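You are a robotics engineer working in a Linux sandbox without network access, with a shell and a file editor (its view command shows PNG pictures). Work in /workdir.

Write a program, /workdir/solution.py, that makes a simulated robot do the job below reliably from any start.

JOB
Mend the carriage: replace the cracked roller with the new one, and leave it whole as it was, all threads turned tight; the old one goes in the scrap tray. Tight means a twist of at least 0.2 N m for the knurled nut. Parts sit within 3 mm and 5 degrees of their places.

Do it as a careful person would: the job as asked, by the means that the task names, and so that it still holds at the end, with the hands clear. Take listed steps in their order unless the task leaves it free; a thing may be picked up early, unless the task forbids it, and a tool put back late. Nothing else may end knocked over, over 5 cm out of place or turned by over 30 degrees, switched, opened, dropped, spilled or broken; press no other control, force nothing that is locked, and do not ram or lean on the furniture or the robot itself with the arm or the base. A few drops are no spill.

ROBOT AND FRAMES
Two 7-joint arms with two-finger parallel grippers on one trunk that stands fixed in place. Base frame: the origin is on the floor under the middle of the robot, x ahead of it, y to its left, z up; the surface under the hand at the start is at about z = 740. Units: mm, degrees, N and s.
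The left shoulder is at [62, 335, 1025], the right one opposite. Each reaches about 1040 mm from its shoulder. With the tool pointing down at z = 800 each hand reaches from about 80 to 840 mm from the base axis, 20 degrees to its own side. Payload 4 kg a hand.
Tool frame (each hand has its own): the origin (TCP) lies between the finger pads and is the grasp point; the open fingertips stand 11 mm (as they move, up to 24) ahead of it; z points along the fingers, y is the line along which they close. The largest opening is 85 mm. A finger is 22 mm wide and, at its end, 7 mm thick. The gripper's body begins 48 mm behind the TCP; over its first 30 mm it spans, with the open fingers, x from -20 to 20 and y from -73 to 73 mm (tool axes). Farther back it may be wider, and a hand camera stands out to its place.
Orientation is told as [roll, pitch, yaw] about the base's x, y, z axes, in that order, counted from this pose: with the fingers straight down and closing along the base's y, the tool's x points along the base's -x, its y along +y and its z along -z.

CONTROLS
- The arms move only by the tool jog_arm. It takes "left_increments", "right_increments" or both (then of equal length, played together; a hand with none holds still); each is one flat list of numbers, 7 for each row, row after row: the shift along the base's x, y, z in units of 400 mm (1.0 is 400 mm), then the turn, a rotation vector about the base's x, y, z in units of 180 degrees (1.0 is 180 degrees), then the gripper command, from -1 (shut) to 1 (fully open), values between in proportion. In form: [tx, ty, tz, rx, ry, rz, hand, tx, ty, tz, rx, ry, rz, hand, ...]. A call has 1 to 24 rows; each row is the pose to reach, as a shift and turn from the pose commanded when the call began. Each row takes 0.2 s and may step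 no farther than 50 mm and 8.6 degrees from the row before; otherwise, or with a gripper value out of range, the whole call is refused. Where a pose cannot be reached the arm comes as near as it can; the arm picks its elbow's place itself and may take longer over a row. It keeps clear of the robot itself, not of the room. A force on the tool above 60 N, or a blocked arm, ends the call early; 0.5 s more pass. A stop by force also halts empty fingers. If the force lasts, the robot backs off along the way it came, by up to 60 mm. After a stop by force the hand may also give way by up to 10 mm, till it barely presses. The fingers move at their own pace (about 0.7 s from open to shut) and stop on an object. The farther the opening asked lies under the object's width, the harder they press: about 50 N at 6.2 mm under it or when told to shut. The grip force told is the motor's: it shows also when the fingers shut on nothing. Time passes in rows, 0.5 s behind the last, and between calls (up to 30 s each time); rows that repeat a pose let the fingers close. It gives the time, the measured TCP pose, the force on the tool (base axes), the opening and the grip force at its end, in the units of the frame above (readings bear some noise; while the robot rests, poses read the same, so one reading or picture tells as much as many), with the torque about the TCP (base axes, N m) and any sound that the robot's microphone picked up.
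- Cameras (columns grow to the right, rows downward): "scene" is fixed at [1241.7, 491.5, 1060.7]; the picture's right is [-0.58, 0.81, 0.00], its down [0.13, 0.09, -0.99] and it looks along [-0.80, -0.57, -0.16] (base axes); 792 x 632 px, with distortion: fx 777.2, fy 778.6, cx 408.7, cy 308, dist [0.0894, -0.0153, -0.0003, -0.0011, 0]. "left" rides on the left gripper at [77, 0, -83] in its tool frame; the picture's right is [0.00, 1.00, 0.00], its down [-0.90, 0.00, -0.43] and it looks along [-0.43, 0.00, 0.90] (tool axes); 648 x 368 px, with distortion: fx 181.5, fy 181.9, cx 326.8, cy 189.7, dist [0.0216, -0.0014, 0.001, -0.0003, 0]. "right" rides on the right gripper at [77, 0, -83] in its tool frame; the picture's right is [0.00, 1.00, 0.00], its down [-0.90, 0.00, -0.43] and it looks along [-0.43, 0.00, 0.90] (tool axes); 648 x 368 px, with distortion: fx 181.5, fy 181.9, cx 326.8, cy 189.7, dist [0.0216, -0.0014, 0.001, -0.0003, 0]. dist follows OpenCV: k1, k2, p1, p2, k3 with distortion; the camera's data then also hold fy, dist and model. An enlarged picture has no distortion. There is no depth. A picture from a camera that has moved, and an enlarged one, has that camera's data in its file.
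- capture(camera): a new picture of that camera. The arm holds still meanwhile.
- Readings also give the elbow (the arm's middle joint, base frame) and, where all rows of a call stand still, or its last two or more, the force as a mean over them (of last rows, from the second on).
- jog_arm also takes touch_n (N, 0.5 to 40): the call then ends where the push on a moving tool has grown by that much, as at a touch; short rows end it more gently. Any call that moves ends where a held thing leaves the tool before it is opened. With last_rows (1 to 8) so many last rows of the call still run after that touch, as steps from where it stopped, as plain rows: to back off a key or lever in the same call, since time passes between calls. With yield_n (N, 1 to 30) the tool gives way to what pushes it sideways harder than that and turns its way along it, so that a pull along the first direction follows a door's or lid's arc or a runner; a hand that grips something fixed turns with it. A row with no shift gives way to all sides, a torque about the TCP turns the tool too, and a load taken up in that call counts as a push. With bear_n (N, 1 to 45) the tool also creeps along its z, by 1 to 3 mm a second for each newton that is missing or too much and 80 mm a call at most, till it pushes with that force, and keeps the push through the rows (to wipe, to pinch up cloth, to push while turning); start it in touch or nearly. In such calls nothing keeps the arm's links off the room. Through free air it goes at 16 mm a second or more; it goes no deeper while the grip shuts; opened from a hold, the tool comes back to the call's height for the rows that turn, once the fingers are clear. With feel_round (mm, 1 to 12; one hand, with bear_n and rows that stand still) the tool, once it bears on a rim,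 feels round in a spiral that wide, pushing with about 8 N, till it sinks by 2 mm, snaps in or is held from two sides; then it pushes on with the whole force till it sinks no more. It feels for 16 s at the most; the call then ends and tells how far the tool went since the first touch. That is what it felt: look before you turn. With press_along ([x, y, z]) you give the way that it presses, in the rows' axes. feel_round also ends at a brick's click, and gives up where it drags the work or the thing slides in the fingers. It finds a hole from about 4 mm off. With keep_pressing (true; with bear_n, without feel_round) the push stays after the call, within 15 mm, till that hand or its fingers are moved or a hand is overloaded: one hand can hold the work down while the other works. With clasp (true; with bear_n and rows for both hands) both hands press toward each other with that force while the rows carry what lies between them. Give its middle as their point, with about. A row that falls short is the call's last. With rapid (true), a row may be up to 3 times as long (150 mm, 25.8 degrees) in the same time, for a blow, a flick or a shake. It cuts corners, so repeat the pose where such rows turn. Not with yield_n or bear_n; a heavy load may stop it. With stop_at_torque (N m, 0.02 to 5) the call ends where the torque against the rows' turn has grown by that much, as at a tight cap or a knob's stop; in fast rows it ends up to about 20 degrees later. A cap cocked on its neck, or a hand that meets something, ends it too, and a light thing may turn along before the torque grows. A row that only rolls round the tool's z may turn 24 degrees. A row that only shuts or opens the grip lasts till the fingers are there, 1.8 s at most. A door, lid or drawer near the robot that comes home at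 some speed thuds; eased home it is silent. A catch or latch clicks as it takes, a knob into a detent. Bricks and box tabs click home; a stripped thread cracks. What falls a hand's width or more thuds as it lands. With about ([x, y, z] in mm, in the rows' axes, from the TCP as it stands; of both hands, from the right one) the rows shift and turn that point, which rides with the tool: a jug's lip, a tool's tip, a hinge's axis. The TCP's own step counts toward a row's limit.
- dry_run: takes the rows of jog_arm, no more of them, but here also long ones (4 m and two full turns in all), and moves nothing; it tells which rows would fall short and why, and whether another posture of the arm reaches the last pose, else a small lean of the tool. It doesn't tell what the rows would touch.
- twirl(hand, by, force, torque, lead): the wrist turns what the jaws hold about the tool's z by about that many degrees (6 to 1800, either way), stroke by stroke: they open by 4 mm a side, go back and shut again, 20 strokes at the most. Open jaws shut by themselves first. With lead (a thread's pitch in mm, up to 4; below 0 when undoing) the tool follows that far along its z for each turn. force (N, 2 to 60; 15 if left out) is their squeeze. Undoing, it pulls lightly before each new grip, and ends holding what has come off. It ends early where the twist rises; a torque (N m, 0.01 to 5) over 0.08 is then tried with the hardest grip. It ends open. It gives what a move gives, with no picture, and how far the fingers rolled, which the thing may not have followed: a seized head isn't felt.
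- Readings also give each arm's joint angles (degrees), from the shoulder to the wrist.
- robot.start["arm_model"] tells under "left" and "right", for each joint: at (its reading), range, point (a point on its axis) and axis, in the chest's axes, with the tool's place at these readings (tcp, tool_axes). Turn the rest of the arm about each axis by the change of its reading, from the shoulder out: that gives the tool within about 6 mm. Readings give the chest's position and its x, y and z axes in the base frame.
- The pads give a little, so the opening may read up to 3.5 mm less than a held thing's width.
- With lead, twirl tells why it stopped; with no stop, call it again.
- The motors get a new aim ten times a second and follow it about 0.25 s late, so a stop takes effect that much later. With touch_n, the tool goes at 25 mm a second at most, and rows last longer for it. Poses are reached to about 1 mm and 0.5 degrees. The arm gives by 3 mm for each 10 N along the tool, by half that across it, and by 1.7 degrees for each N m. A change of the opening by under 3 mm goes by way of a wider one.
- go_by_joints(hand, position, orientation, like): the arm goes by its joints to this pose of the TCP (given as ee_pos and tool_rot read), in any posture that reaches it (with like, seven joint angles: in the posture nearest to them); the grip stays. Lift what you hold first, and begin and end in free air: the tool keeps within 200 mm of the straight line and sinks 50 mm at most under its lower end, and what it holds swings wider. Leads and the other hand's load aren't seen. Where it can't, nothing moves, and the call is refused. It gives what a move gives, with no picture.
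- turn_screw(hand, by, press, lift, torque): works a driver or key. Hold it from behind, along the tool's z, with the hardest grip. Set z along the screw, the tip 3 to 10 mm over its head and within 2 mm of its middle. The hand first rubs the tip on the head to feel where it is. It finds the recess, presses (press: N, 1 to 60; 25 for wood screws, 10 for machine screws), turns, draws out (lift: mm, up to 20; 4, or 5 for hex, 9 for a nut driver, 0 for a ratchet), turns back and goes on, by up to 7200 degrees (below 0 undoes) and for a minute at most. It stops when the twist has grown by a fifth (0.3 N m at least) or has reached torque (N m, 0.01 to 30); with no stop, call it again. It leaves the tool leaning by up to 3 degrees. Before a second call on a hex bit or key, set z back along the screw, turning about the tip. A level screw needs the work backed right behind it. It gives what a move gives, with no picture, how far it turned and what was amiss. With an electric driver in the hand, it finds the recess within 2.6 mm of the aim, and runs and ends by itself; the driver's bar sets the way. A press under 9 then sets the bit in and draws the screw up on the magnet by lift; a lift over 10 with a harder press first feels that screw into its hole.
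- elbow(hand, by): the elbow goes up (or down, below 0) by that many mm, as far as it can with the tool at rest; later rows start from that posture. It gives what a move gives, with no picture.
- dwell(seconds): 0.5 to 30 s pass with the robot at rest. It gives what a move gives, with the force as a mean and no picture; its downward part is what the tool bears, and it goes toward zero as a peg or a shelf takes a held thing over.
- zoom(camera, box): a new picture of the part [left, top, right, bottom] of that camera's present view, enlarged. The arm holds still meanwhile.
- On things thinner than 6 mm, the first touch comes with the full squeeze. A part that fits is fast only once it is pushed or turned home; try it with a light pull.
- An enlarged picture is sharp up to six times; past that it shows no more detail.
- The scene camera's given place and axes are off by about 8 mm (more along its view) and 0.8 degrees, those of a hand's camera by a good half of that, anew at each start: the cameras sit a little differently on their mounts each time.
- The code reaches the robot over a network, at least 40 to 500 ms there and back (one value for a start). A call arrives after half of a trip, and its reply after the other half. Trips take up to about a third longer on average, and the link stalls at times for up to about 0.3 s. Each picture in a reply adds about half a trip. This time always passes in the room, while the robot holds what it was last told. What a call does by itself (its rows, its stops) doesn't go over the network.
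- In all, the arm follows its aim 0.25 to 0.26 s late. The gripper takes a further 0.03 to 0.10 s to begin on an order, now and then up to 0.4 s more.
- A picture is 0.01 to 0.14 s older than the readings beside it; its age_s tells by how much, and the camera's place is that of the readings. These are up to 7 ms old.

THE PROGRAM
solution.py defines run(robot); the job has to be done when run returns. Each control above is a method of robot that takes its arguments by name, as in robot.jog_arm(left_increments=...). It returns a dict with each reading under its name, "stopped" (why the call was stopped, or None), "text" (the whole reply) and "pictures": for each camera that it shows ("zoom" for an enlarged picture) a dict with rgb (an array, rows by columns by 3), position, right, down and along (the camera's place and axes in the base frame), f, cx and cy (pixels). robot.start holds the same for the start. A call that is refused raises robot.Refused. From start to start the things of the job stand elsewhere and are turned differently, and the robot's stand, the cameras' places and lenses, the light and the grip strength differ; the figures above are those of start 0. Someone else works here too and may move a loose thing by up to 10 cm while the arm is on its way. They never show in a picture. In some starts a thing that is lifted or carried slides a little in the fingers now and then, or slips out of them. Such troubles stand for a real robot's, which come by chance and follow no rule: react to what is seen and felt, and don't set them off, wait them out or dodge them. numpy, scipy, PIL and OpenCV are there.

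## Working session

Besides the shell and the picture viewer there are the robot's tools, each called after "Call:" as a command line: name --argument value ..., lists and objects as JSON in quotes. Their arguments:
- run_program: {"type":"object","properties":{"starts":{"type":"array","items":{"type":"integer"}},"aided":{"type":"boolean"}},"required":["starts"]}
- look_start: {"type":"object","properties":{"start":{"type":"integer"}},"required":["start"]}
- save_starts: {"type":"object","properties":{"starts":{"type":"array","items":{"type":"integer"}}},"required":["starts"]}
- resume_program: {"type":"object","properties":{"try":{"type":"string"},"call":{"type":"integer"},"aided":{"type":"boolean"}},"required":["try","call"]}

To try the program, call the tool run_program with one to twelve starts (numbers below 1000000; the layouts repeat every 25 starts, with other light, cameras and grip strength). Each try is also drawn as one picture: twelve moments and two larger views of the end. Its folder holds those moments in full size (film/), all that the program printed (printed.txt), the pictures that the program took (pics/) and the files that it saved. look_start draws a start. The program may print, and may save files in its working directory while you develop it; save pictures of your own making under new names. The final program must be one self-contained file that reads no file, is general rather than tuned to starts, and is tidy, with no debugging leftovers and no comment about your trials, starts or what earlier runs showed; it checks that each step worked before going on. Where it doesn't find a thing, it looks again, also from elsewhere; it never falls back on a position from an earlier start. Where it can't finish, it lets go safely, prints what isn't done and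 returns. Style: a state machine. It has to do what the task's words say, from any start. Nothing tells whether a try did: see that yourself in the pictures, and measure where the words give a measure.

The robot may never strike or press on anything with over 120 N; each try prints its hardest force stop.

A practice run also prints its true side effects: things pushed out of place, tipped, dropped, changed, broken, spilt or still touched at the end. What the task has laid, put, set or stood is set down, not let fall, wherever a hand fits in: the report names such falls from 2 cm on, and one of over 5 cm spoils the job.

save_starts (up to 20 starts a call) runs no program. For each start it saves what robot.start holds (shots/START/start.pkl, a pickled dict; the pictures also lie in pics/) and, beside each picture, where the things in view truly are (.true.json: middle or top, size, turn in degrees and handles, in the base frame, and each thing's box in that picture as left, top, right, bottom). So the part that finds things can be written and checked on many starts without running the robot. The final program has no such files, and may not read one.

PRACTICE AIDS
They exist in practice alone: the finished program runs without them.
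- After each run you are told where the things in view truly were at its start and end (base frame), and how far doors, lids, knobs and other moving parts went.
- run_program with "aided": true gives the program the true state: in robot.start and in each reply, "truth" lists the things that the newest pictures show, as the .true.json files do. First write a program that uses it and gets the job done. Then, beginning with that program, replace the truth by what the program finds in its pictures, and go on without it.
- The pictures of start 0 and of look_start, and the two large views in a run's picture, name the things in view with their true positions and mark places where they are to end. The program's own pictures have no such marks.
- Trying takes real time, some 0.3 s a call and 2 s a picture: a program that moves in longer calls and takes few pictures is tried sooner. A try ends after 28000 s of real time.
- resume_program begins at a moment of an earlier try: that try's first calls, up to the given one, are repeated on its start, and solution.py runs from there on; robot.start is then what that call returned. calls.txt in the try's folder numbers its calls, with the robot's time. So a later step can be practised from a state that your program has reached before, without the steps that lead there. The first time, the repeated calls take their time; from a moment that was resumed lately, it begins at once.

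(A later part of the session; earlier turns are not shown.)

View /tmp/a.png

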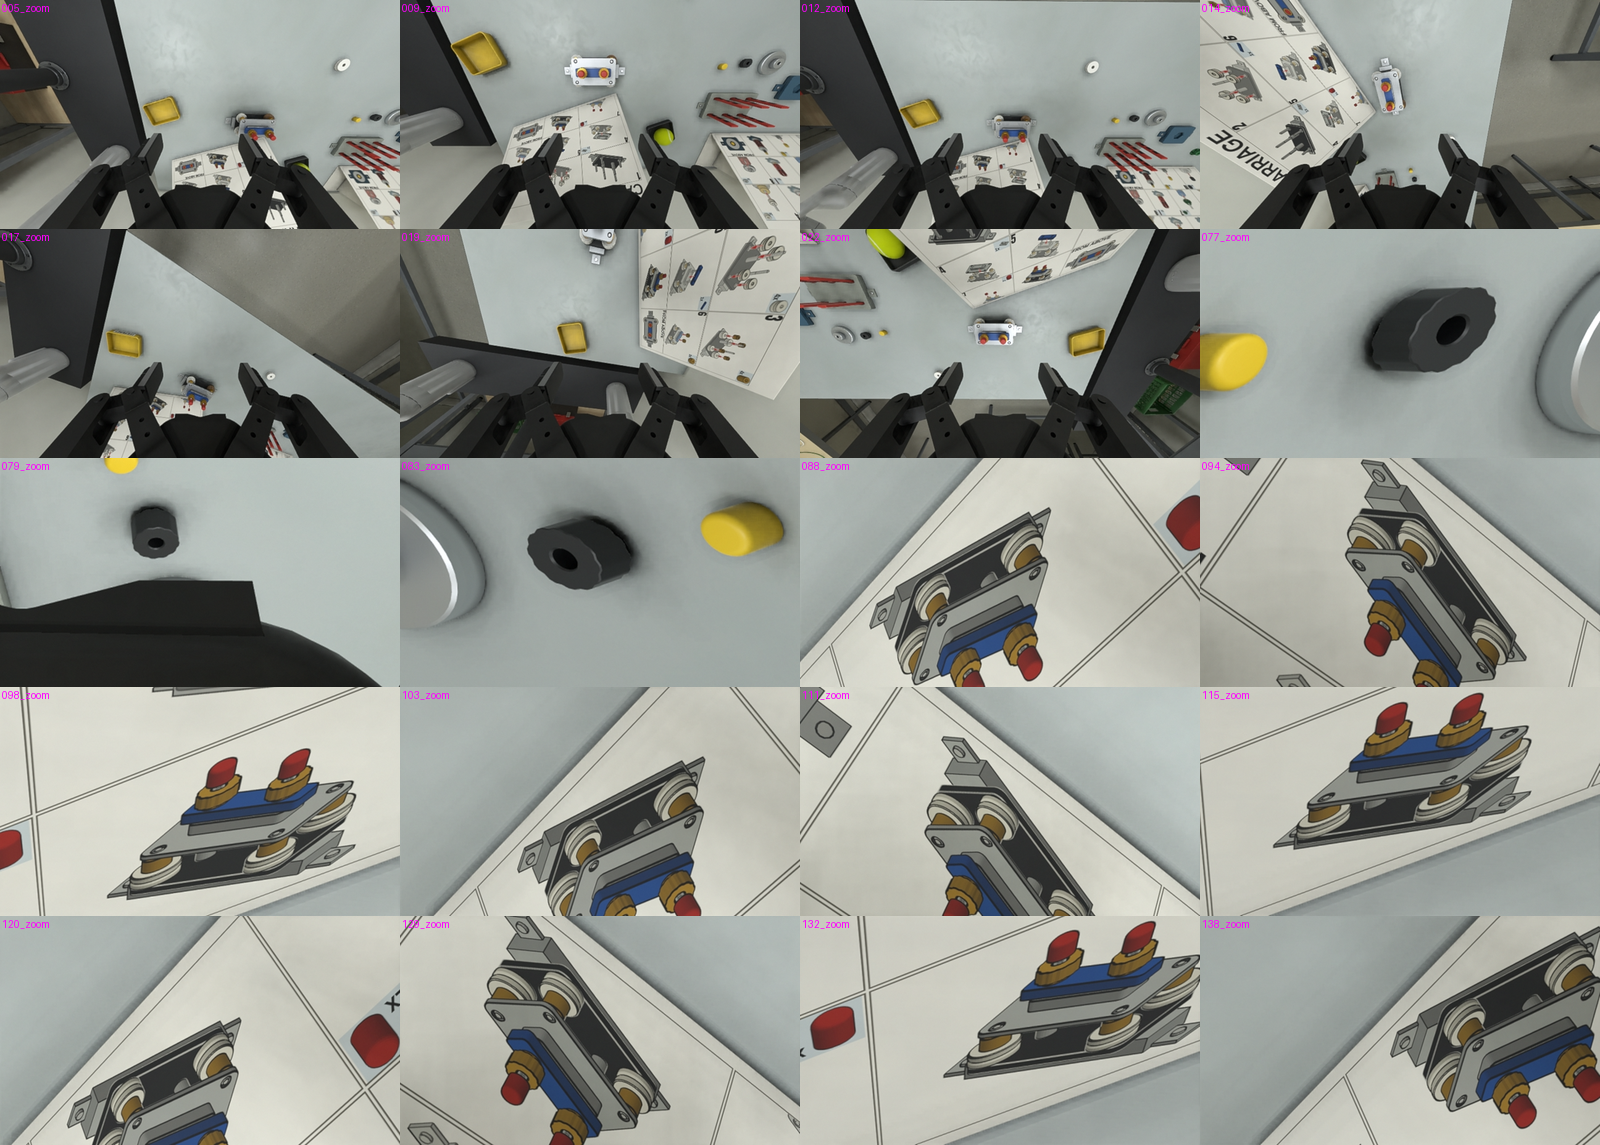

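```bash
cd /workdir && wc -l src/* && cat src/20_vision.py
```

```text
  267 src/10_parts.py
  302 src/20_vision.py
  128 src/30_table.py
  246 src/40_hand.py
  818 src/50_job.py
 1761 total
# ------------------------------------------------------------------ vision

def camera_pose(picture):
    axes = np.column_stack([picture["right"], picture["down"], picture["along"]])
    return make_pose(picture["position"], Rotation.from_matrix(axes).as_matrix())


def sample(image, pixels):
    """Read an image at a table of pixel positions; zero outside it."""
    return cv2.remap(image, pixels.astype(np.float32), None, cv2.INTER_LINEAR)


def disc(radius):
    return cv2.getStructuringElement(cv2.MORPH_ELLIPSE, (2 * int(radius) + 1,) * 2)


def blobs(mask):
    """The pixel positions of each connected patch, largest first."""
    count, labels, stats, _ = cv2.connectedComponentsWithStats(mask.astype(np.uint8))
    order = sorted(range(1, count), key=lambda i: -stats[i, cv2.CC_STAT_AREA])
    return [np.argwhere(labels == i)[:, ::-1] for i in order[:60]]


class View:
    """A picture without distortion, and where it was taken from."""

    def __init__(self, picture, mount, correction):
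        self.stated = camera_pose(picture)
        self.tool = self.stated @ np.linalg.inv(mount)
        self.pose = self.stated @ correction
        self.f, self.centre = picture["f"], np.array([picture["cx"], picture["cy"]])
        self.rgb = np.ascontiguousarray(picture["rgb"], np.uint8)
        self.clear = np.zeros(self.rgb.shape[:2], np.float32)
        self.clear[3:-3, 3:-3] = 1

    def project(self, points):
        local = (np.asarray(points) - self.pose[:3, 3]) @ self.pose[:3, :3]
        return self.f * local[..., :2] / np.maximum(local[..., 2:], 1) + self.centre

    def on_level(self, pixels, z):
        """Where the rays through these pixels meet the level z."""
        flat = (np.asarray(pixels, float) - self.centre) / self.f
        rays = flat @ self.pose[:3, :2].T + self.pose[:3, 2]
        return self.pose[:3, 3] + rays * (z - self.pose[2, 3]) / np.minimum(rays[..., 2:], -1e-3)

    def scale(self, point):
        """Pixels for each mm at this point."""
        return self.f / max((point - self.pose[:3, 3]) @ self.pose[:3, 2], 1)

    def silhouette(self, points):
        hull = cv2.convexHull(np.clip(self.project(points), -2e4, 2e4).astype(np.float32))
        mask = np.zeros(self.clear.shape, np.uint8)
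        return cv2.fillConvexPoly(mask, np.round(hull).astype(np.int32), 1)

    def without(self, bodies, margin=1.0):
        """This view, disregarding what lies behind these convex bodies or close by them."""
        view = copy(self)
        view.clear = self.clear.copy()
        for body in bodies:
            border = disc(1 + min(margin * self.scale(body.mean(0)), 40))
            view.clear[cv2.dilate(self.silhouette(body), border) > 0] = 0
        return view

    def shows(self, points):
        return sample(self.clear, self.project(points)[None])[0] > 0.99

    def coloured(self, colour):
        smooth = cv2.GaussianBlur(self.rgb.astype(np.float32), (0, 0), 0.8)
        return colour(*smooth.transpose(2, 0, 1)) & (self.clear > 0)

    def edges(self, blur):
        """The colour gradient's tensor (xx, xy, yy) and the clear mask, as one image."""
        smooth = cv2.GaussianBlur(self.rgb.astype(np.float32) / 255, (0, 0), blur)
        lab = cv2.cvtColor(smooth, cv2.COLOR_RGB2Lab)
        across, down = (cv2.Sobel(lab, cv2.CV_32F, *way) * blur / 3.2 for way in ((1, 0), (0, 1)))
        return np.dstack([(across * across).sum(2), (across * down).sum(2),
                          (down * down).sum(2), self.clear]).astype(np.float32)

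    def bare_table(self, seeds):
        """The smooth, table-coloured area that hangs together with the seed points."""
        pixels = np.round(self.project(seeds)[self.shows(seeds)]).astype(int)
        if len(pixels) < 5:
            return np.zeros_like(self.clear)
        at_seeds = pixels[:, 1], pixels[:, 0]
        logs = np.log(cv2.GaussianBlur(self.rgb.astype(np.float32), (0, 0), 1.2) + 10)
        slope = np.sqrt(sum((cv2.Sobel(logs, cv2.CV_32F, *way) ** 2).mean(2)
                            for way in ((1, 0), (0, 1)))) / 8
        change = cv2.GaussianBlur(logs, (0, 0), 1) - np.median(logs[at_seeds], axis=0)
        light = change.mean(2)
        hue = np.linalg.norm(change - light[..., None], axis=2)
        smooth = slope < max(0.014, 3 * np.median(slope[at_seeds]))
        alike = smooth & (hue < 0.04) & (light > -0.45) & (light < 0.3) & (self.clear > 0)
        count, labels = cv2.connectedComponents(cv2.erode(alike.astype(np.uint8), disc(1)), None, 4)
        seeded = np.bincount(labels[at_seeds], minlength=count) > 0.05 * len(pixels)
        return cv2.dilate((seeded[labels] & (labels > 0)).astype(np.float32), disc(1))


def colour_share(views, kind, pose):
    """How much of what shows of a part at this pose has the part's colour."""
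    shares = []
    for view in views:
        area = (view.silhouette(transform(pose, kind.body)) > 0) & (view.clear > 0)
        if area.any():
            shares.append(view.coloured(kind.colour)[area].mean())
    return np.mean(shares or 0)


class Fit(NamedTuple):
    pose: np.ndarray
    match: float        # the share of the outline that lies on an edge
    evidence: float     # grows with each point that does, falls with each that doesn't


def outline(kind, pose, view):
    """Points and directions, in the part's frame, of the edges that a view shows."""
    spacing = np.sqrt(kind.radius) / 4
    pixels = view.project(transform(pose, kind.body)).astype(np.float32)
    hull = kind.body[cv2.convexHull(pixels, returnPoints=False).ravel()]
    points, directions = along_loop(hull, spacing)
    eye = transform(np.linalg.inv(pose), view.pose[:3, 3]) - kind.middle
    rims = kind.rims if eye[2] > 0 else kind.under_rims
    if not rims or abs(eye[2]) < kind.height / 2 + 15:
        return points, directions
    beyond = (rims[0][0, 2] - points[:, 2]) * np.sign(eye[2]) > 1
    lines = [(points[beyond], directions[beyond])] + [along_loop(rim, spacing) for rim in rims]
    return tuple(np.vstack(column) for column in zip(*lines))


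def edge_strength(view, edges, points, directions, axes, positions):
    """For many poses, the colour step across each outline point, and if it shows."""
    places = points @ axes.transpose(0, 2, 1) + positions[:, None]
    pixels = view.project(places)
    way = view.project(places + 0.1 * directions @ axes.transpose(0, 2, 1)) - pixels
    u, v = np.moveaxis(way / (np.linalg.norm(way, axis=-1, keepdims=True) + 1e-9), -1, 0)
    xx, xy, yy, shows = np.moveaxis(sample(edges, pixels), -1, 0)
    across = np.maximum(xx * v * v - 2 * xy * u * v + yy * u * u, 0)
    along = np.maximum(xx + yy - across, 0)
    return np.maximum(np.sqrt(across) - np.sqrt(along), 0) * shows, shows


def fit_pose(views, kind, guess, span, frame=np.eye(3), blurs=(1.0, 0.5, 0.2)):
    """Lay a part's outline on the pictures' edges.

    span bounds the search round the guess: shifts along the frame's three axes,
    tilts about its x and y, and the spin about the part's own axis.
    """
    random = np.random.default_rng(0)
    span = np.array(span, float)
    middle = transform(guess, kind.middle)
    grain = np.array([1, 1, 1, *np.degrees([1.5, 1.5, 1]) / kind.radius])

    def poses(trials):
        tilt = Rotation.from_rotvec(trials[:, 3:5] @ frame.T[:2], degrees=True).as_matrix()
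        axes = tilt @ guess[:3, :3] @ turn(UP, trials[:, 5:])
        return axes, middle + trials[:, :3] @ frame.T - axes @ kind.middle

    def strengths(scenes, trials):
        return np.concatenate([edge_strength(*scene, *poses(trials)) for scene in scenes], axis=2)

    pose = guess
    trials = np.vstack([np.zeros(6), random.uniform(-span, span, (3000, 6))])
    trials[::2, 3:5] = 0
    for blur in blurs:
        scenes = [(view, view.edges(max(blur * view.scale(middle), 0.9)),
                   *outline(kind, pose, view)) for view in views]
        for spread in (1.0, 0.5, 0.3, 0.15):
            best = trials[np.argsort(-np.sqrt(strengths(scenes, trials)[0]).sum(1))[:25]]
            first, second, third = best[random.integers(len(best), size=(3, 300))]
            bred = first + (second - third) * random.uniform(0, 1, (300, 1))
            noise = random.normal(size=bred.shape) * np.minimum(grain * blur * spread, span)
            trials = np.vstack([best, np.clip(bred + noise, -span, span)])
        axes, positions = poses(best[:1])
        pose = make_pose(positions[0], axes[0])
    strength, shows = strengths(scenes, best[:1])
    hits = (strength > 2).sum()
    return Fit(pose, hits / max(shows.sum(), 0.4 * shows.size), hits - 0.6 * shows.sum())


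def fit_any_way_up(views, kind, guess):
    """Fit a part near the guess that may stand, lie on its side or be upside down."""
    on_side = turn((1, 0, 0), 90)
    attitudes = [guess[:3, :3]]
    if kind is CLAMP:
        attitudes += [guess[:3, :3] @ on_side]
    if not kind.is_long:
        attitudes += [on_side @ on_side] * (not kind.reversible)
        attitudes += [turn(UP, heading) @ on_side
                      for heading in range(0, 180 if kind.reversible else 360, 30)]
    middle = transform(guess, kind.middle)
    poses = [make_pose(middle - axes @ kind.middle, axes) for axes in attitudes]
    for count, reach, tilt, blurs in ((None, 10, 16, (1.4, 0.6)), (4, 3, 12, (0.6, 0.3)),
                                      (2, 3, 8, (0.5, 0.2))):
        span = (reach, reach, reach, tilt, tilt, kind.spin)
        fits = [fit_pose(views, kind, pose, span, pose[:3, :3], blurs) for pose in poses[:count]]
        fits.sort(key=lambda fit: -fit.evidence)
        poses = [fit.pose for fit in fits]
    return fits[0]


def settled_on(z, views, kind, pose):
    """The fitted pose, moved along the line of sight to rest at z; None if it is far from that."""
    footing = kind.footing(pose)
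    if abs(footing[2] - z) > 7 or abs(wrapped(lean(pose), 90)) > (4 if kind is COVER else 9):
        return None
    sight = np.mean([view.pose[:3, 3] for view in views], axis=0) - footing
    return kind.resting(levelled(pose[:3, :3]), footing + sight * (z - footing[2]) / sight[2])


def likely_poses(views, kind, places, weights, count=5):
    """Where, among these weighted places, the views best show the part."""
    yaws = np.arange(0, 180, 7.5) if kind.is_long else [0]
    scores = np.zeros((len(yaws), len(places)))
    face = kind.body[::len(kind.body) // 16] * [0.7, 0.7, 0] + 0.8 * kind.height * UP
    for view in views:
        edges = view.edges(1.2)
        tinted = view.coloured(kind.colour).astype(np.float32)
        for score, yaw in zip(scores, yaws):
            axes = turn(UP, yaw)
            tint = sample(tinted, view.project(places[:, None] + face @ axes.T)).mean(1)
            hopeful = np.flatnonzero(tint > 0.3)[:30000]
            if not len(hopeful):
                continue
            loops = kind.rims or (circle(kind.radius, kind.height / 2),)
            for loop in loops:
                lines = along_loop(loop, np.ptp(loop[:, 0]) / 4)
                strength, _ = edge_strength(view, edges, *lines, axes[None], places[hopeful])
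                evidence = np.log1p(np.minimum(strength, 8)).mean(1)
                score[hopeful] += tint[hopeful] * evidence / len(loops)
    scores *= weights
    found = []
    while len(found) < count and scores.max(initial=0) > 0:
        yaw, place = np.unravel_index(scores.argmax(), scores.shape)
        found.append(make_pose(places[place], turn(UP, yaws[yaw])))
        scores[:, np.linalg.norm(places - places[place], axis=1) < max(kind.radius, 14)] = 0
    return found


def find_carriage(views):
    """The carriage's rough pose: two red caps on a blue clamp, alike in all views."""
    def support(colour, points):
        return sum(sample(cv2.dilate(view.coloured(colour).astype(np.float32), disc(5)),
                          view.project(points)[None])[0] for view in views)

    pairs = []
    for view in views:
        spots = [view.on_level(patch.mean(0), TABLE_Z + CAP.seat_z + CAP.height / 2)
                 for patch in blobs(view.coloured(is_red)) if len(patch) > 15]
        pairs += [(a, b) for a, b in combinations(spots, 2)
                  if abs(np.linalg.norm(a - b) - 2 * STUD_X) < 8]
    if not pairs:
        return None
    first, second = np.array(pairs).transpose(1, 0, 2)
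    middles = (first + second) / 2 * [1, 1, 0] + TABLE_Z * UP
    votes = np.array([support(is_red, first), support(is_red, second),
                      support(is_blue, middles + NUT.seat_z * UP)])
    best = np.argmax(votes.sum(0) + votes.min(0))
    if votes[:, best].min() < 1.5:
        return None
    return make_pose(middles[best], turn(UP, wrapped(bearing(first[best] - second[best]), 180)))


def cap_pixel(view, place):
    """Where the middle of the cap expected near this place shows, or None."""
    scale, expected = view.scale(place), view.project(place)
    red = cv2.morphologyEx(view.coloured(is_red).astype(np.uint8), cv2.MORPH_OPEN, disc(3 * scale))
    spots = [patch.mean(0) for patch in blobs(red) if len(patch) > 130 * scale ** 2]
    spot = min(spots, key=lambda pixel: np.linalg.norm(pixel - expected), default=None)
    if spot is None or np.linalg.norm(spot - expected) > 25 * scale:
        return None
    guess = make_pose(view.on_level(spot, place[2]) - CAP.middle)
    sight = Rotation.align_vectors(place - view.pose[:3, 3], UP)[0].as_matrix()
    pose, match, _ = fit_pose([view], CAP, guess, (3, 3, 18, 0, 0, 0), sight)
    if match < 0.75 or not view.shows(transform(pose, CAP.body)).all():
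        return None
    return view.project(transform(pose, CAP.middle))


def solve_calibration(sightings, caps):
    """Solve for the camera's mounting error and the places of the two caps.

    sightings holds (view, which cap, pixel). The caps' height is the least
    certain figure, so the nominal one is kept if the pictures agree with it.
    """
    def unpack(x):
        return make_pose(x[:3], turn(x[3:6], 1)), caps + np.c_[x[6:10].reshape(2, 2), [x[10]] * 2]

    def misfits(x, height_weight):
        correction, places = unpack(x)
        errors = [x[:3] / 50, x[3:6] / 5, [x[10] * height_weight]]
        for view, cap, pixel in sightings:
            view.pose = view.stated @ correction
            errors.append((view.project(places[cap]) - pixel) / view.scale(places[cap]))
        return np.concatenate(errors)

    fit = least_squares(misfits, np.zeros(11), args=(0,), loss="soft_l1", f_scale=0.2)
    if abs(fit.x[10]) < 4:
        fit = least_squares(misfits, fit.x, args=(2,), loss="soft_l1", f_scale=0.2)
    if np.percentile(np.abs(fit.fun[7:]), 80) > 0.4:
        raise Setback("the views of the caps do not agree")
    return unpack(fit.x)
```

```bash
cd /workdir && cat src/10_parts.py src/30_table.py
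```

```text
"""Mend the carriage: take it apart, swap the cracked roller and rebuild it.

The right hand does the work and its camera does the looking. Lengths are in
mm, angles in degrees. A pose is a 4 x 4 matrix; a part's own frame has its
origin in the middle of its underside, z up and x along its length.
"""
from collections import Counter
from contextlib import suppress
from copy import copy
from dataclasses import dataclass
from enum import Enum, auto
from functools import lru_cache
from itertools import combinations, islice, product
from typing import NamedTuple

import cv2
import numpy as np
from scipy.optimize import least_squares
from scipy.spatial.transform import Rotation

TABLE_Z = 740.0
STUD_X = 27.0                  # studs and pins, from the carriage's middle
PIN_X, PIN_Y = 48.0, 27.0
STUD_TOP, PIN_TOP = 113.0, 63.0    # over the table
THREAD_PITCH = 1.25
THREAD_LENGTH = 8.0            # a nut's way from the thread's start to its seat
NUT_TORQUES = (0.3, 0.26, 0.24)    # N m; the next is asked if the fingers slip first
WIDEST = 85.0                  # the fingers' opening
UP = np.array([0.0, 0.0, 1.0])


class Setback(Exception):
    """A step did not work; it may be tried again."""


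# ---------------------------------------------------------------- geometry

def turn(axis, degrees):
    """The rotation matrix about a unit axis."""
    return Rotation.from_rotvec(np.multiply(axis, degrees), degrees=True).as_matrix()


def rotation_vector(matrix):
    return Rotation.from_matrix(matrix).as_rotvec(degrees=True)


def make_pose(position, axes=np.eye(3)):
    pose = np.eye(4)
    pose[:3, :3], pose[:3, 3] = axes, position
    return pose


def shifted(pose, shift):
    return make_pose(pose[:3, 3] + shift, pose[:3, :3])


def at_height(pose, z):
    return shifted(pose, UP * (z - pose[2, 3]))


def transform(pose, points):
    return np.asarray(points, float) @ pose[:3, :3].T + pose[:3, 3]


def unit(vector):
    return vector / (np.linalg.norm(vector) + 1e-9)


def bearing(vector):
    return np.degrees(np.arctan2(vector[1], vector[0]))


def wrapped(angle, period=360.0):
    return (angle + period / 2) % period - period / 2


def lean(pose):
    """The angle between a part's axis and the vertical."""
    return np.degrees(np.arccos(np.clip(pose[2, 2], -1, 1)))


def slant(tool):
    """The angle between the fingers and straight down."""
    return 180 - lean(tool)


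def levelled(axes):
    """The nearest axes with z exactly up, level or down."""
    return turn(unit(np.cross(UP, axes[:, 2])), -wrapped(lean(axes), 90)) @ axes


def apart(pose, other):
    """The level distance between two poses."""
    return np.linalg.norm(pose[:2, 3] - other[:2, 3])


def circle(radius, z, x=0.0, y=0.0, flutes=0):
    angle = np.linspace(0, 2 * np.pi, 112, endpoint=False)
    radius = radius - 0.7 * np.abs(np.sin(flutes * angle / 2))
    return np.column_stack([x + radius * np.cos(angle), y + radius * np.sin(angle),
                            np.full(len(angle), float(z))])


def oblong(length, width, corner, z):
    points = circle(corner, z) @ turn(UP, 1)
    return points + np.sign(points) * [length / 2 - corner, width / 2 - corner, 0]


def along_loop(loop, spacing):
    """Evenly spaced points on a closed line, and its direction at each."""
    steps = np.roll(loop, -1, axis=0) - loop
    lengths = np.linalg.norm(steps, axis=1) + 1e-9
    ends = np.cumsum(lengths)
    at = np.arange(spacing / 2, ends[-1], spacing)
    index = np.searchsorted(ends, at)
    directions = steps[index] / lengths[index, None]
    return loop[index] + directions * (at - (ends - lengths)[index])[:, None], directions


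# ------------------------------------------------------------------- parts

def is_red(r, g, b):
    return (r > 1.6 * g + 5) & (g - b < 0.3 * (r - b))


def is_yellow(r, g, b):
    return (r > 1.6 * b + 10) & (g - b > 0.5 * (r - b)) & (g < 1.05 * r)


def is_brown(r, g, b):
    return (r > 1.35 * b + 3) & (b > 0.36 * r) & (np.abs(g - b - 0.53 * (r - b)) < 0.25 * (r - b))


def is_blue(r, g, b):
    return (b > 1.3 * r + 4) & (b > 1.08 * g)


def is_grey(r, g, b):
    return np.minimum(np.minimum(r, g), b) > 0.7 * np.maximum(np.maximum(r, g), b)


@dataclass(frozen=True, eq=False)
class Kind:
    """What a sort of part looks like and how it is held."""
    name: str
    colour: object      # test on the red, green and blue of pixels
    body: np.ndarray    # points whose convex hull gives the silhouette
    rims: tuple         # sharp edges that show from above
    width: float        # between the fingers
    tip_z: float        # fingertips over the underside, when held
    seat_z: float       # underside over the table, when built in
    symmetry: float     # the turn after which it looks the same; 0 if round
    under_rims: tuple = ()      # sharp edges that show from below
    reversible: bool = False    # the same either way up
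    blocks: tuple = ()          # its shape as an obstacle, where the hull is too coarse

    @property
    def height(self):
        return self.body[:, 2].max()

    @property
    def breadth(self):
        return np.ptp(self.body[:, 1])

    @property
    def radius(self):
        return np.linalg.norm(self.body[:, :2], axis=1).max()

    @property
    def middle(self):
        return UP * self.height / 2

    @property
    def is_long(self):
        return self.symmetry == 180

    @property
    def spin(self):
        """How far a fit has to search about the part's axis."""
        return min(self.symmetry / 2, 13)

    @property
    def lattice(self):
        """Points that fill the box round the part."""
        lines = map(np.linspace, self.body.min(0), self.body.max(0), (11, 7, 2))
        return np.array(list(product(*lines)))

    def footing(self, pose):
        """The point under the part's middle that is level with its lowest point."""
        return np.r_[transform(pose, self.middle)[:2], transform(pose, self.body)[:, 2].min()]

    def resting(self, axes, spot):
        """The pose with these axes whose footing is the spot."""
        return make_pose(spot - self.footing(make_pose(0, axes)), axes)

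    def spun(self, pose, angle):
        """The pose, turned about the vertical through the part's middle."""
        return self.resting(turn(UP, angle) @ pose[:3, :3], self.footing(pose))


def ring_kind(name, colour, radius, seat_z):
    return Kind(name, colour, np.vstack([circle(radius, 0.4), circle(radius, 14)]),
                (circle(radius - 0.15, 13.9), circle(5.2, 14), circle(4.4, 13.2)),
                width=2 * radius, tip_z=2.5, seat_z=seat_z, symmetry=0, reversible=True,
                under_rims=(circle(radius - 0.15, 0.1), circle(5.2, 0), circle(4.4, 0.8)))


CORNERS = [(PIN_X * i, PIN_Y * j) for i, j in product((-1, 1), repeat=2)]
CAP = Kind("thread cap", is_red,
           np.vstack([circle(7.2, 0), circle(8, 0.8),
                      *(circle(4 + 4 * np.cos(a), 12 + 4 * np.sin(a))
                        for a in np.linspace(0, np.pi / 2, 6))]),
           (), width=16, tip_z=2.5, seat_z=104, symmetry=0,
           under_rims=(circle(7.8, 0.6), circle(5, 0), circle(4.2, 0.8)))
NUT = Kind("knurled nut", is_yellow, np.vstack([circle(9, 0), circle(12.6, 4), circle(12.6, 16)]),
           (circle(13, 16, flutes=14), circle(4.9, 16)),
           width=26, tip_z=3, seat_z=82, symmetry=360 / 14,
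           under_rims=(circle(13, 4, flutes=14), circle(8.7, 0.1), circle(4.9, 0)))
CLAMP = Kind("belt clamp", is_blue, np.vstack([oblong(92, 22, 4, 0.4), oblong(92, 22, 4, 10)]),
             (oblong(92, 22, 4, 9.7),
              *(circle(r, z, x) for x in (-STUD_X, STUD_X) for r, z in ((5.6, 10), (4.8, 9.2)))),
             width=22, tip_z=2, seat_z=72, symmetry=180, reversible=True)
COVER = Kind("cover", is_grey,
             np.vstack([oblong(120, 70, 8, 0), oblong(120, 70, 8, 4), oblong(76, 26, 5, 16)]),
             (oblong(120, 70, 8, 4), oblong(76, 26, 5, 15.7),
              *(circle(4.8, 16, x) for x in (-STUD_X, STUD_X)),
              *(circle(4.8, 4, x, y) for x, y in CORNERS)),
             width=26, tip_z=6.5, seat_z=56, symmetry=180,
             blocks=(oblong(120, 70, 8, 4), oblong(76, 26, 5, 16)))
COLLAR = ring_kind("brass collar", is_yellow, 10, seat_z=42)
ROLLER = ring_kind("new roller", is_grey, 17, seat_z=28)
OLD_ROLLER = ring_kind("cracked roller", is_brown, 17, seat_z=28)
TRAY_FLOOR = 4.0
TRAY = Kind("scrap tray", is_yellow, np.vstack([oblong(110, 85, 10, 0), oblong(110, 85, 10, 30)]),
            (oblong(110, 85, 10, 30), oblong(104, 79, 7, 30)),
            width=85, tip_z=0, seat_z=0, symmetry=180,
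            blocks=(oblong(110, 85, 10, TRAY_FLOOR),
                    *(oblong(110, 4, 1, 30) + (0, y, 0) for y in (-41, 41)),
                    *(oblong(4, 85, 1, 30) + (x, 0, 0) for x in (-53, 53))))
FRAME_BLOCKS = (oblong(204, 34, 2, 22), oblong(124, 74, 8, ROLLER.seat_z),
                *(circle(r, z, x) for x in (-STUD_X, STUD_X)
                  for r, z in ((7, COVER.seat_z), (4, STUD_TOP))),
                *(circle(4, PIN_TOP, x, y) for x, y in CORNERS))


def tip_ahead(opening):
    """How far the fingertips stand ahead of the TCP; they swing on an arc."""
    return -32.6 + 57 * np.sqrt(1 - ((opening - 10) / 115) ** 2)


def hand_blocks(opening):
    """The gripper as convex blocks: the corners of each, in the tool's frame."""
    tip, half = tip_ahead(opening), opening / 2

    def block(x, outline):
        return np.array([(i, y, z) for i in x for y, z in outline], float)

    finger = block((-11, 11), [(half, tip), (half + 7, tip), (half + 14, tip - 8),
                               (half + 17, tip - 38), (half, tip - 38)])
    link = np.vstack([block((-19, 19), [(half + 1, tip - 38), (half + 16, tip - 38), (10, -60)]),
                      block((-15, 15), [(half + 30, tip - 48), (half / 2 + 52, -60),
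                                        (half / 2 + 52, -78)])])
    palm = np.vstack([block((-20, 20), [(-25, -48), (25, -48), (-38, -78), (38, -78)]),
                      block((-25, 25), [(-42, -85), (42, -85)])])
    return [finger, finger * [1, -1, 1], link, link * [1, -1, 1], palm]


# --------------------------------------------------------------- table map

@lru_cache
def hand_points(opening):
    """Points on the gripper, its camera and the wrist, in the tool's frame."""
    camera = np.array(list(product((45, 100), (-24, 24), (-62, -160))), float)
    connector = np.array(list(product((-60, -30), (-25, 25), (-85, -130))), float)
    edges = [np.linspace(a, b, 5) for block in hand_blocks(opening) + [camera, connector]
             for a, b in combinations(block, 2)]
    wrist = [circle(42 if z > -130 else 48, z)[::3] for z in range(-84, -300, -8)]
    return np.unique(np.round(np.vstack(edges + wrist) / 2) * 2, axis=0)


class TableMap:
    """Where the table is bare, and how high things stand on the rest of it."""

    CELL = 2.0
    ORIGIN = np.array([100.0, -600.0])
    SHAPE = (550, 500)

    def __init__(self, z):
        self.z = z
        rows, columns = np.indices(self.SHAPE)
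        flat = np.dstack([columns, rows]) * self.CELL + self.ORIGIN
        self.points = np.dstack([flat, np.full(self.SHAPE, z)])
        self.bare = np.zeros(self.SHAPE, bool)
        self.shunned = np.zeros(self.SHAPE, bool)     # may have been covered since the survey
        self.clutter = None                           # taken by things of no concern
        self.heights = np.zeros(self.SHAPE)
        self.room_by_level = {}

    def distances(self, point):
        return np.linalg.norm((self.points - point)[..., :2], axis=2)

    def cells(self, points):
        return (np.asarray(points)[..., :2] - self.ORIGIN) / self.CELL

    def depth(self, mask):
        """For each cell, how far it lies inside the mask."""
        cells = cv2.distanceTransform(mask.astype(np.uint8), cv2.DIST_L2, 5)
        return cells.clip(max=1e3) * self.CELL

    def footprint(self, points):
        hull = cv2.convexHull(np.round(self.cells(points)).astype(np.int32))
        return cv2.fillConvexPoly(np.zeros(self.SHAPE, np.uint8), hull, 1) > 0

    def survey(self, views, seeds):
        """Note where any view shows bare table; most of the seed points lie on it."""
        self.bare = np.any([sample(view.bare_table(seeds), view.project(self.points)) > 0.5
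                            for view in views], axis=0)
        self.shunned[:] = False

    def shun(self, pose, radius):
        self.shunned |= self.distances(pose[:3, 3]) < radius

    def shows_through(self, body):
        """Whether the table was seen where this body should cover it."""
        return self.bare[self.footprint(body)].mean() > 0.3

    def tops(self, blocks):
        """The height of these blocks over each cell."""
        return np.max([self.footprint(block) * np.float32(block[:, 2].max() - self.z)
                       for block in blocks], axis=0)

    def unexplained(self, blocks):
        """How deep each cell lies in a patch that is neither bare nor these blocks' shadow."""
        known = np.any([self.footprint(block) for block in blocks], axis=0)
        return self.depth(~self.bare & (self.depth(~known) > 18))

    def tidy_up(self, blocks, all_known):
        """Strike the known things from the survey. If that is all parts, the rest is clutter."""
        depth = self.unexplained(blocks)
        self.bare = depth == 0
        if self.clutter is None and all_known:
            self.clutter = self.depth(depth <= 6) < 8

    def new_patches(self, blocks):
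        """The middles of the largest patches that neither clutter nor these blocks account for."""
        if self.clutter is None:
            return []
        return [self.points[patch[:, 1], patch[:, 0]].mean(0)
                for patch in blobs((self.unexplained(blocks) > 5) & ~self.clutter)[:3]]

    def taken_places(self, blocks, margin):
        """Places on the table, and on top of these blocks, where something else may lie."""
        taken = (self.depth(self.bare) < margin) & (self.depth(~self.bare) < 80)
        if self.clutter is not None:
            taken &= ~self.clutter
        return (self.points + self.tops(blocks)[..., None] * UP)[::2, ::2][taken[::2, ::2]]

    def raise_heights(self, blocks):
        """Known things get their heights; unknown ones are taken to rise steeply to the wall."""
        depth, y = self.unexplained(blocks), self.points[..., 1]
        front = np.minimum.accumulate(np.where(depth == 0, y, np.inf)[::-1])[::-1]
        rise = 15 + 2 * np.where(np.isinf(front), depth, front - y)
        self.heights = np.maximum(np.where(depth > 6, np.minimum(rise, 270), 0), self.tops(blocks))
        self.room_by_level = {}

    def free_room(self, reserved):
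        """For each cell, the radius of the free table round it, outside the reserved bodies."""
        taken = np.any([self.heights > 0, self.shunned, *map(self.footprint, reserved)], axis=0)
        return self.depth(~taken)

    def room(self, height):
        """For each cell, the distance to the nearest thing that is higher than this."""
        if height not in self.room_by_level:
            self.room_by_level[height] = self.depth(self.heights <= height + 0.5)
        return self.room_by_level[height]

    def clearance(self, points):
        """The least level distance from these points to anything as high as they are."""
        heights = np.clip(points[:, 2] - self.z, 0, 280)
        levels = np.where(heights < 130, heights // 2 * 2, heights // 10 * 10)
        columns, rows = np.clip(np.round(self.cells(points)).astype(int),
                                0, np.subtract(self.SHAPE[::-1], 1)).T
        return min(self.room(level)[rows[levels == level], columns[levels == level]].min()
                   for level in np.unique(levels))

    def detour(self, start, goal, radius, allowed):
        """The point by way of which a load of this radius passes over least, or None."""
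        hazard = np.float32(1 + (self.room(0) < radius + 10) + 4 * (self.room(35) < radius + 20))
        spots = self.points[::6, ::6][(allowed & (self.room(35) > 40))[::6, ::6]]
        spots = np.vstack([(start + goal) / 2, spots])
        cost = np.r_[0, np.full(len(spots) - 1, 30.0)]
        for end in (start, goal):
            ways = self.cells(np.linspace(end, spots, 30, axis=1))
            cost += np.linalg.norm((spots - end)[:, :2], axis=1) * sample(hazard, ways).mean(1)
        return spots[cost.argmin()] if cost.argmin() else None
```

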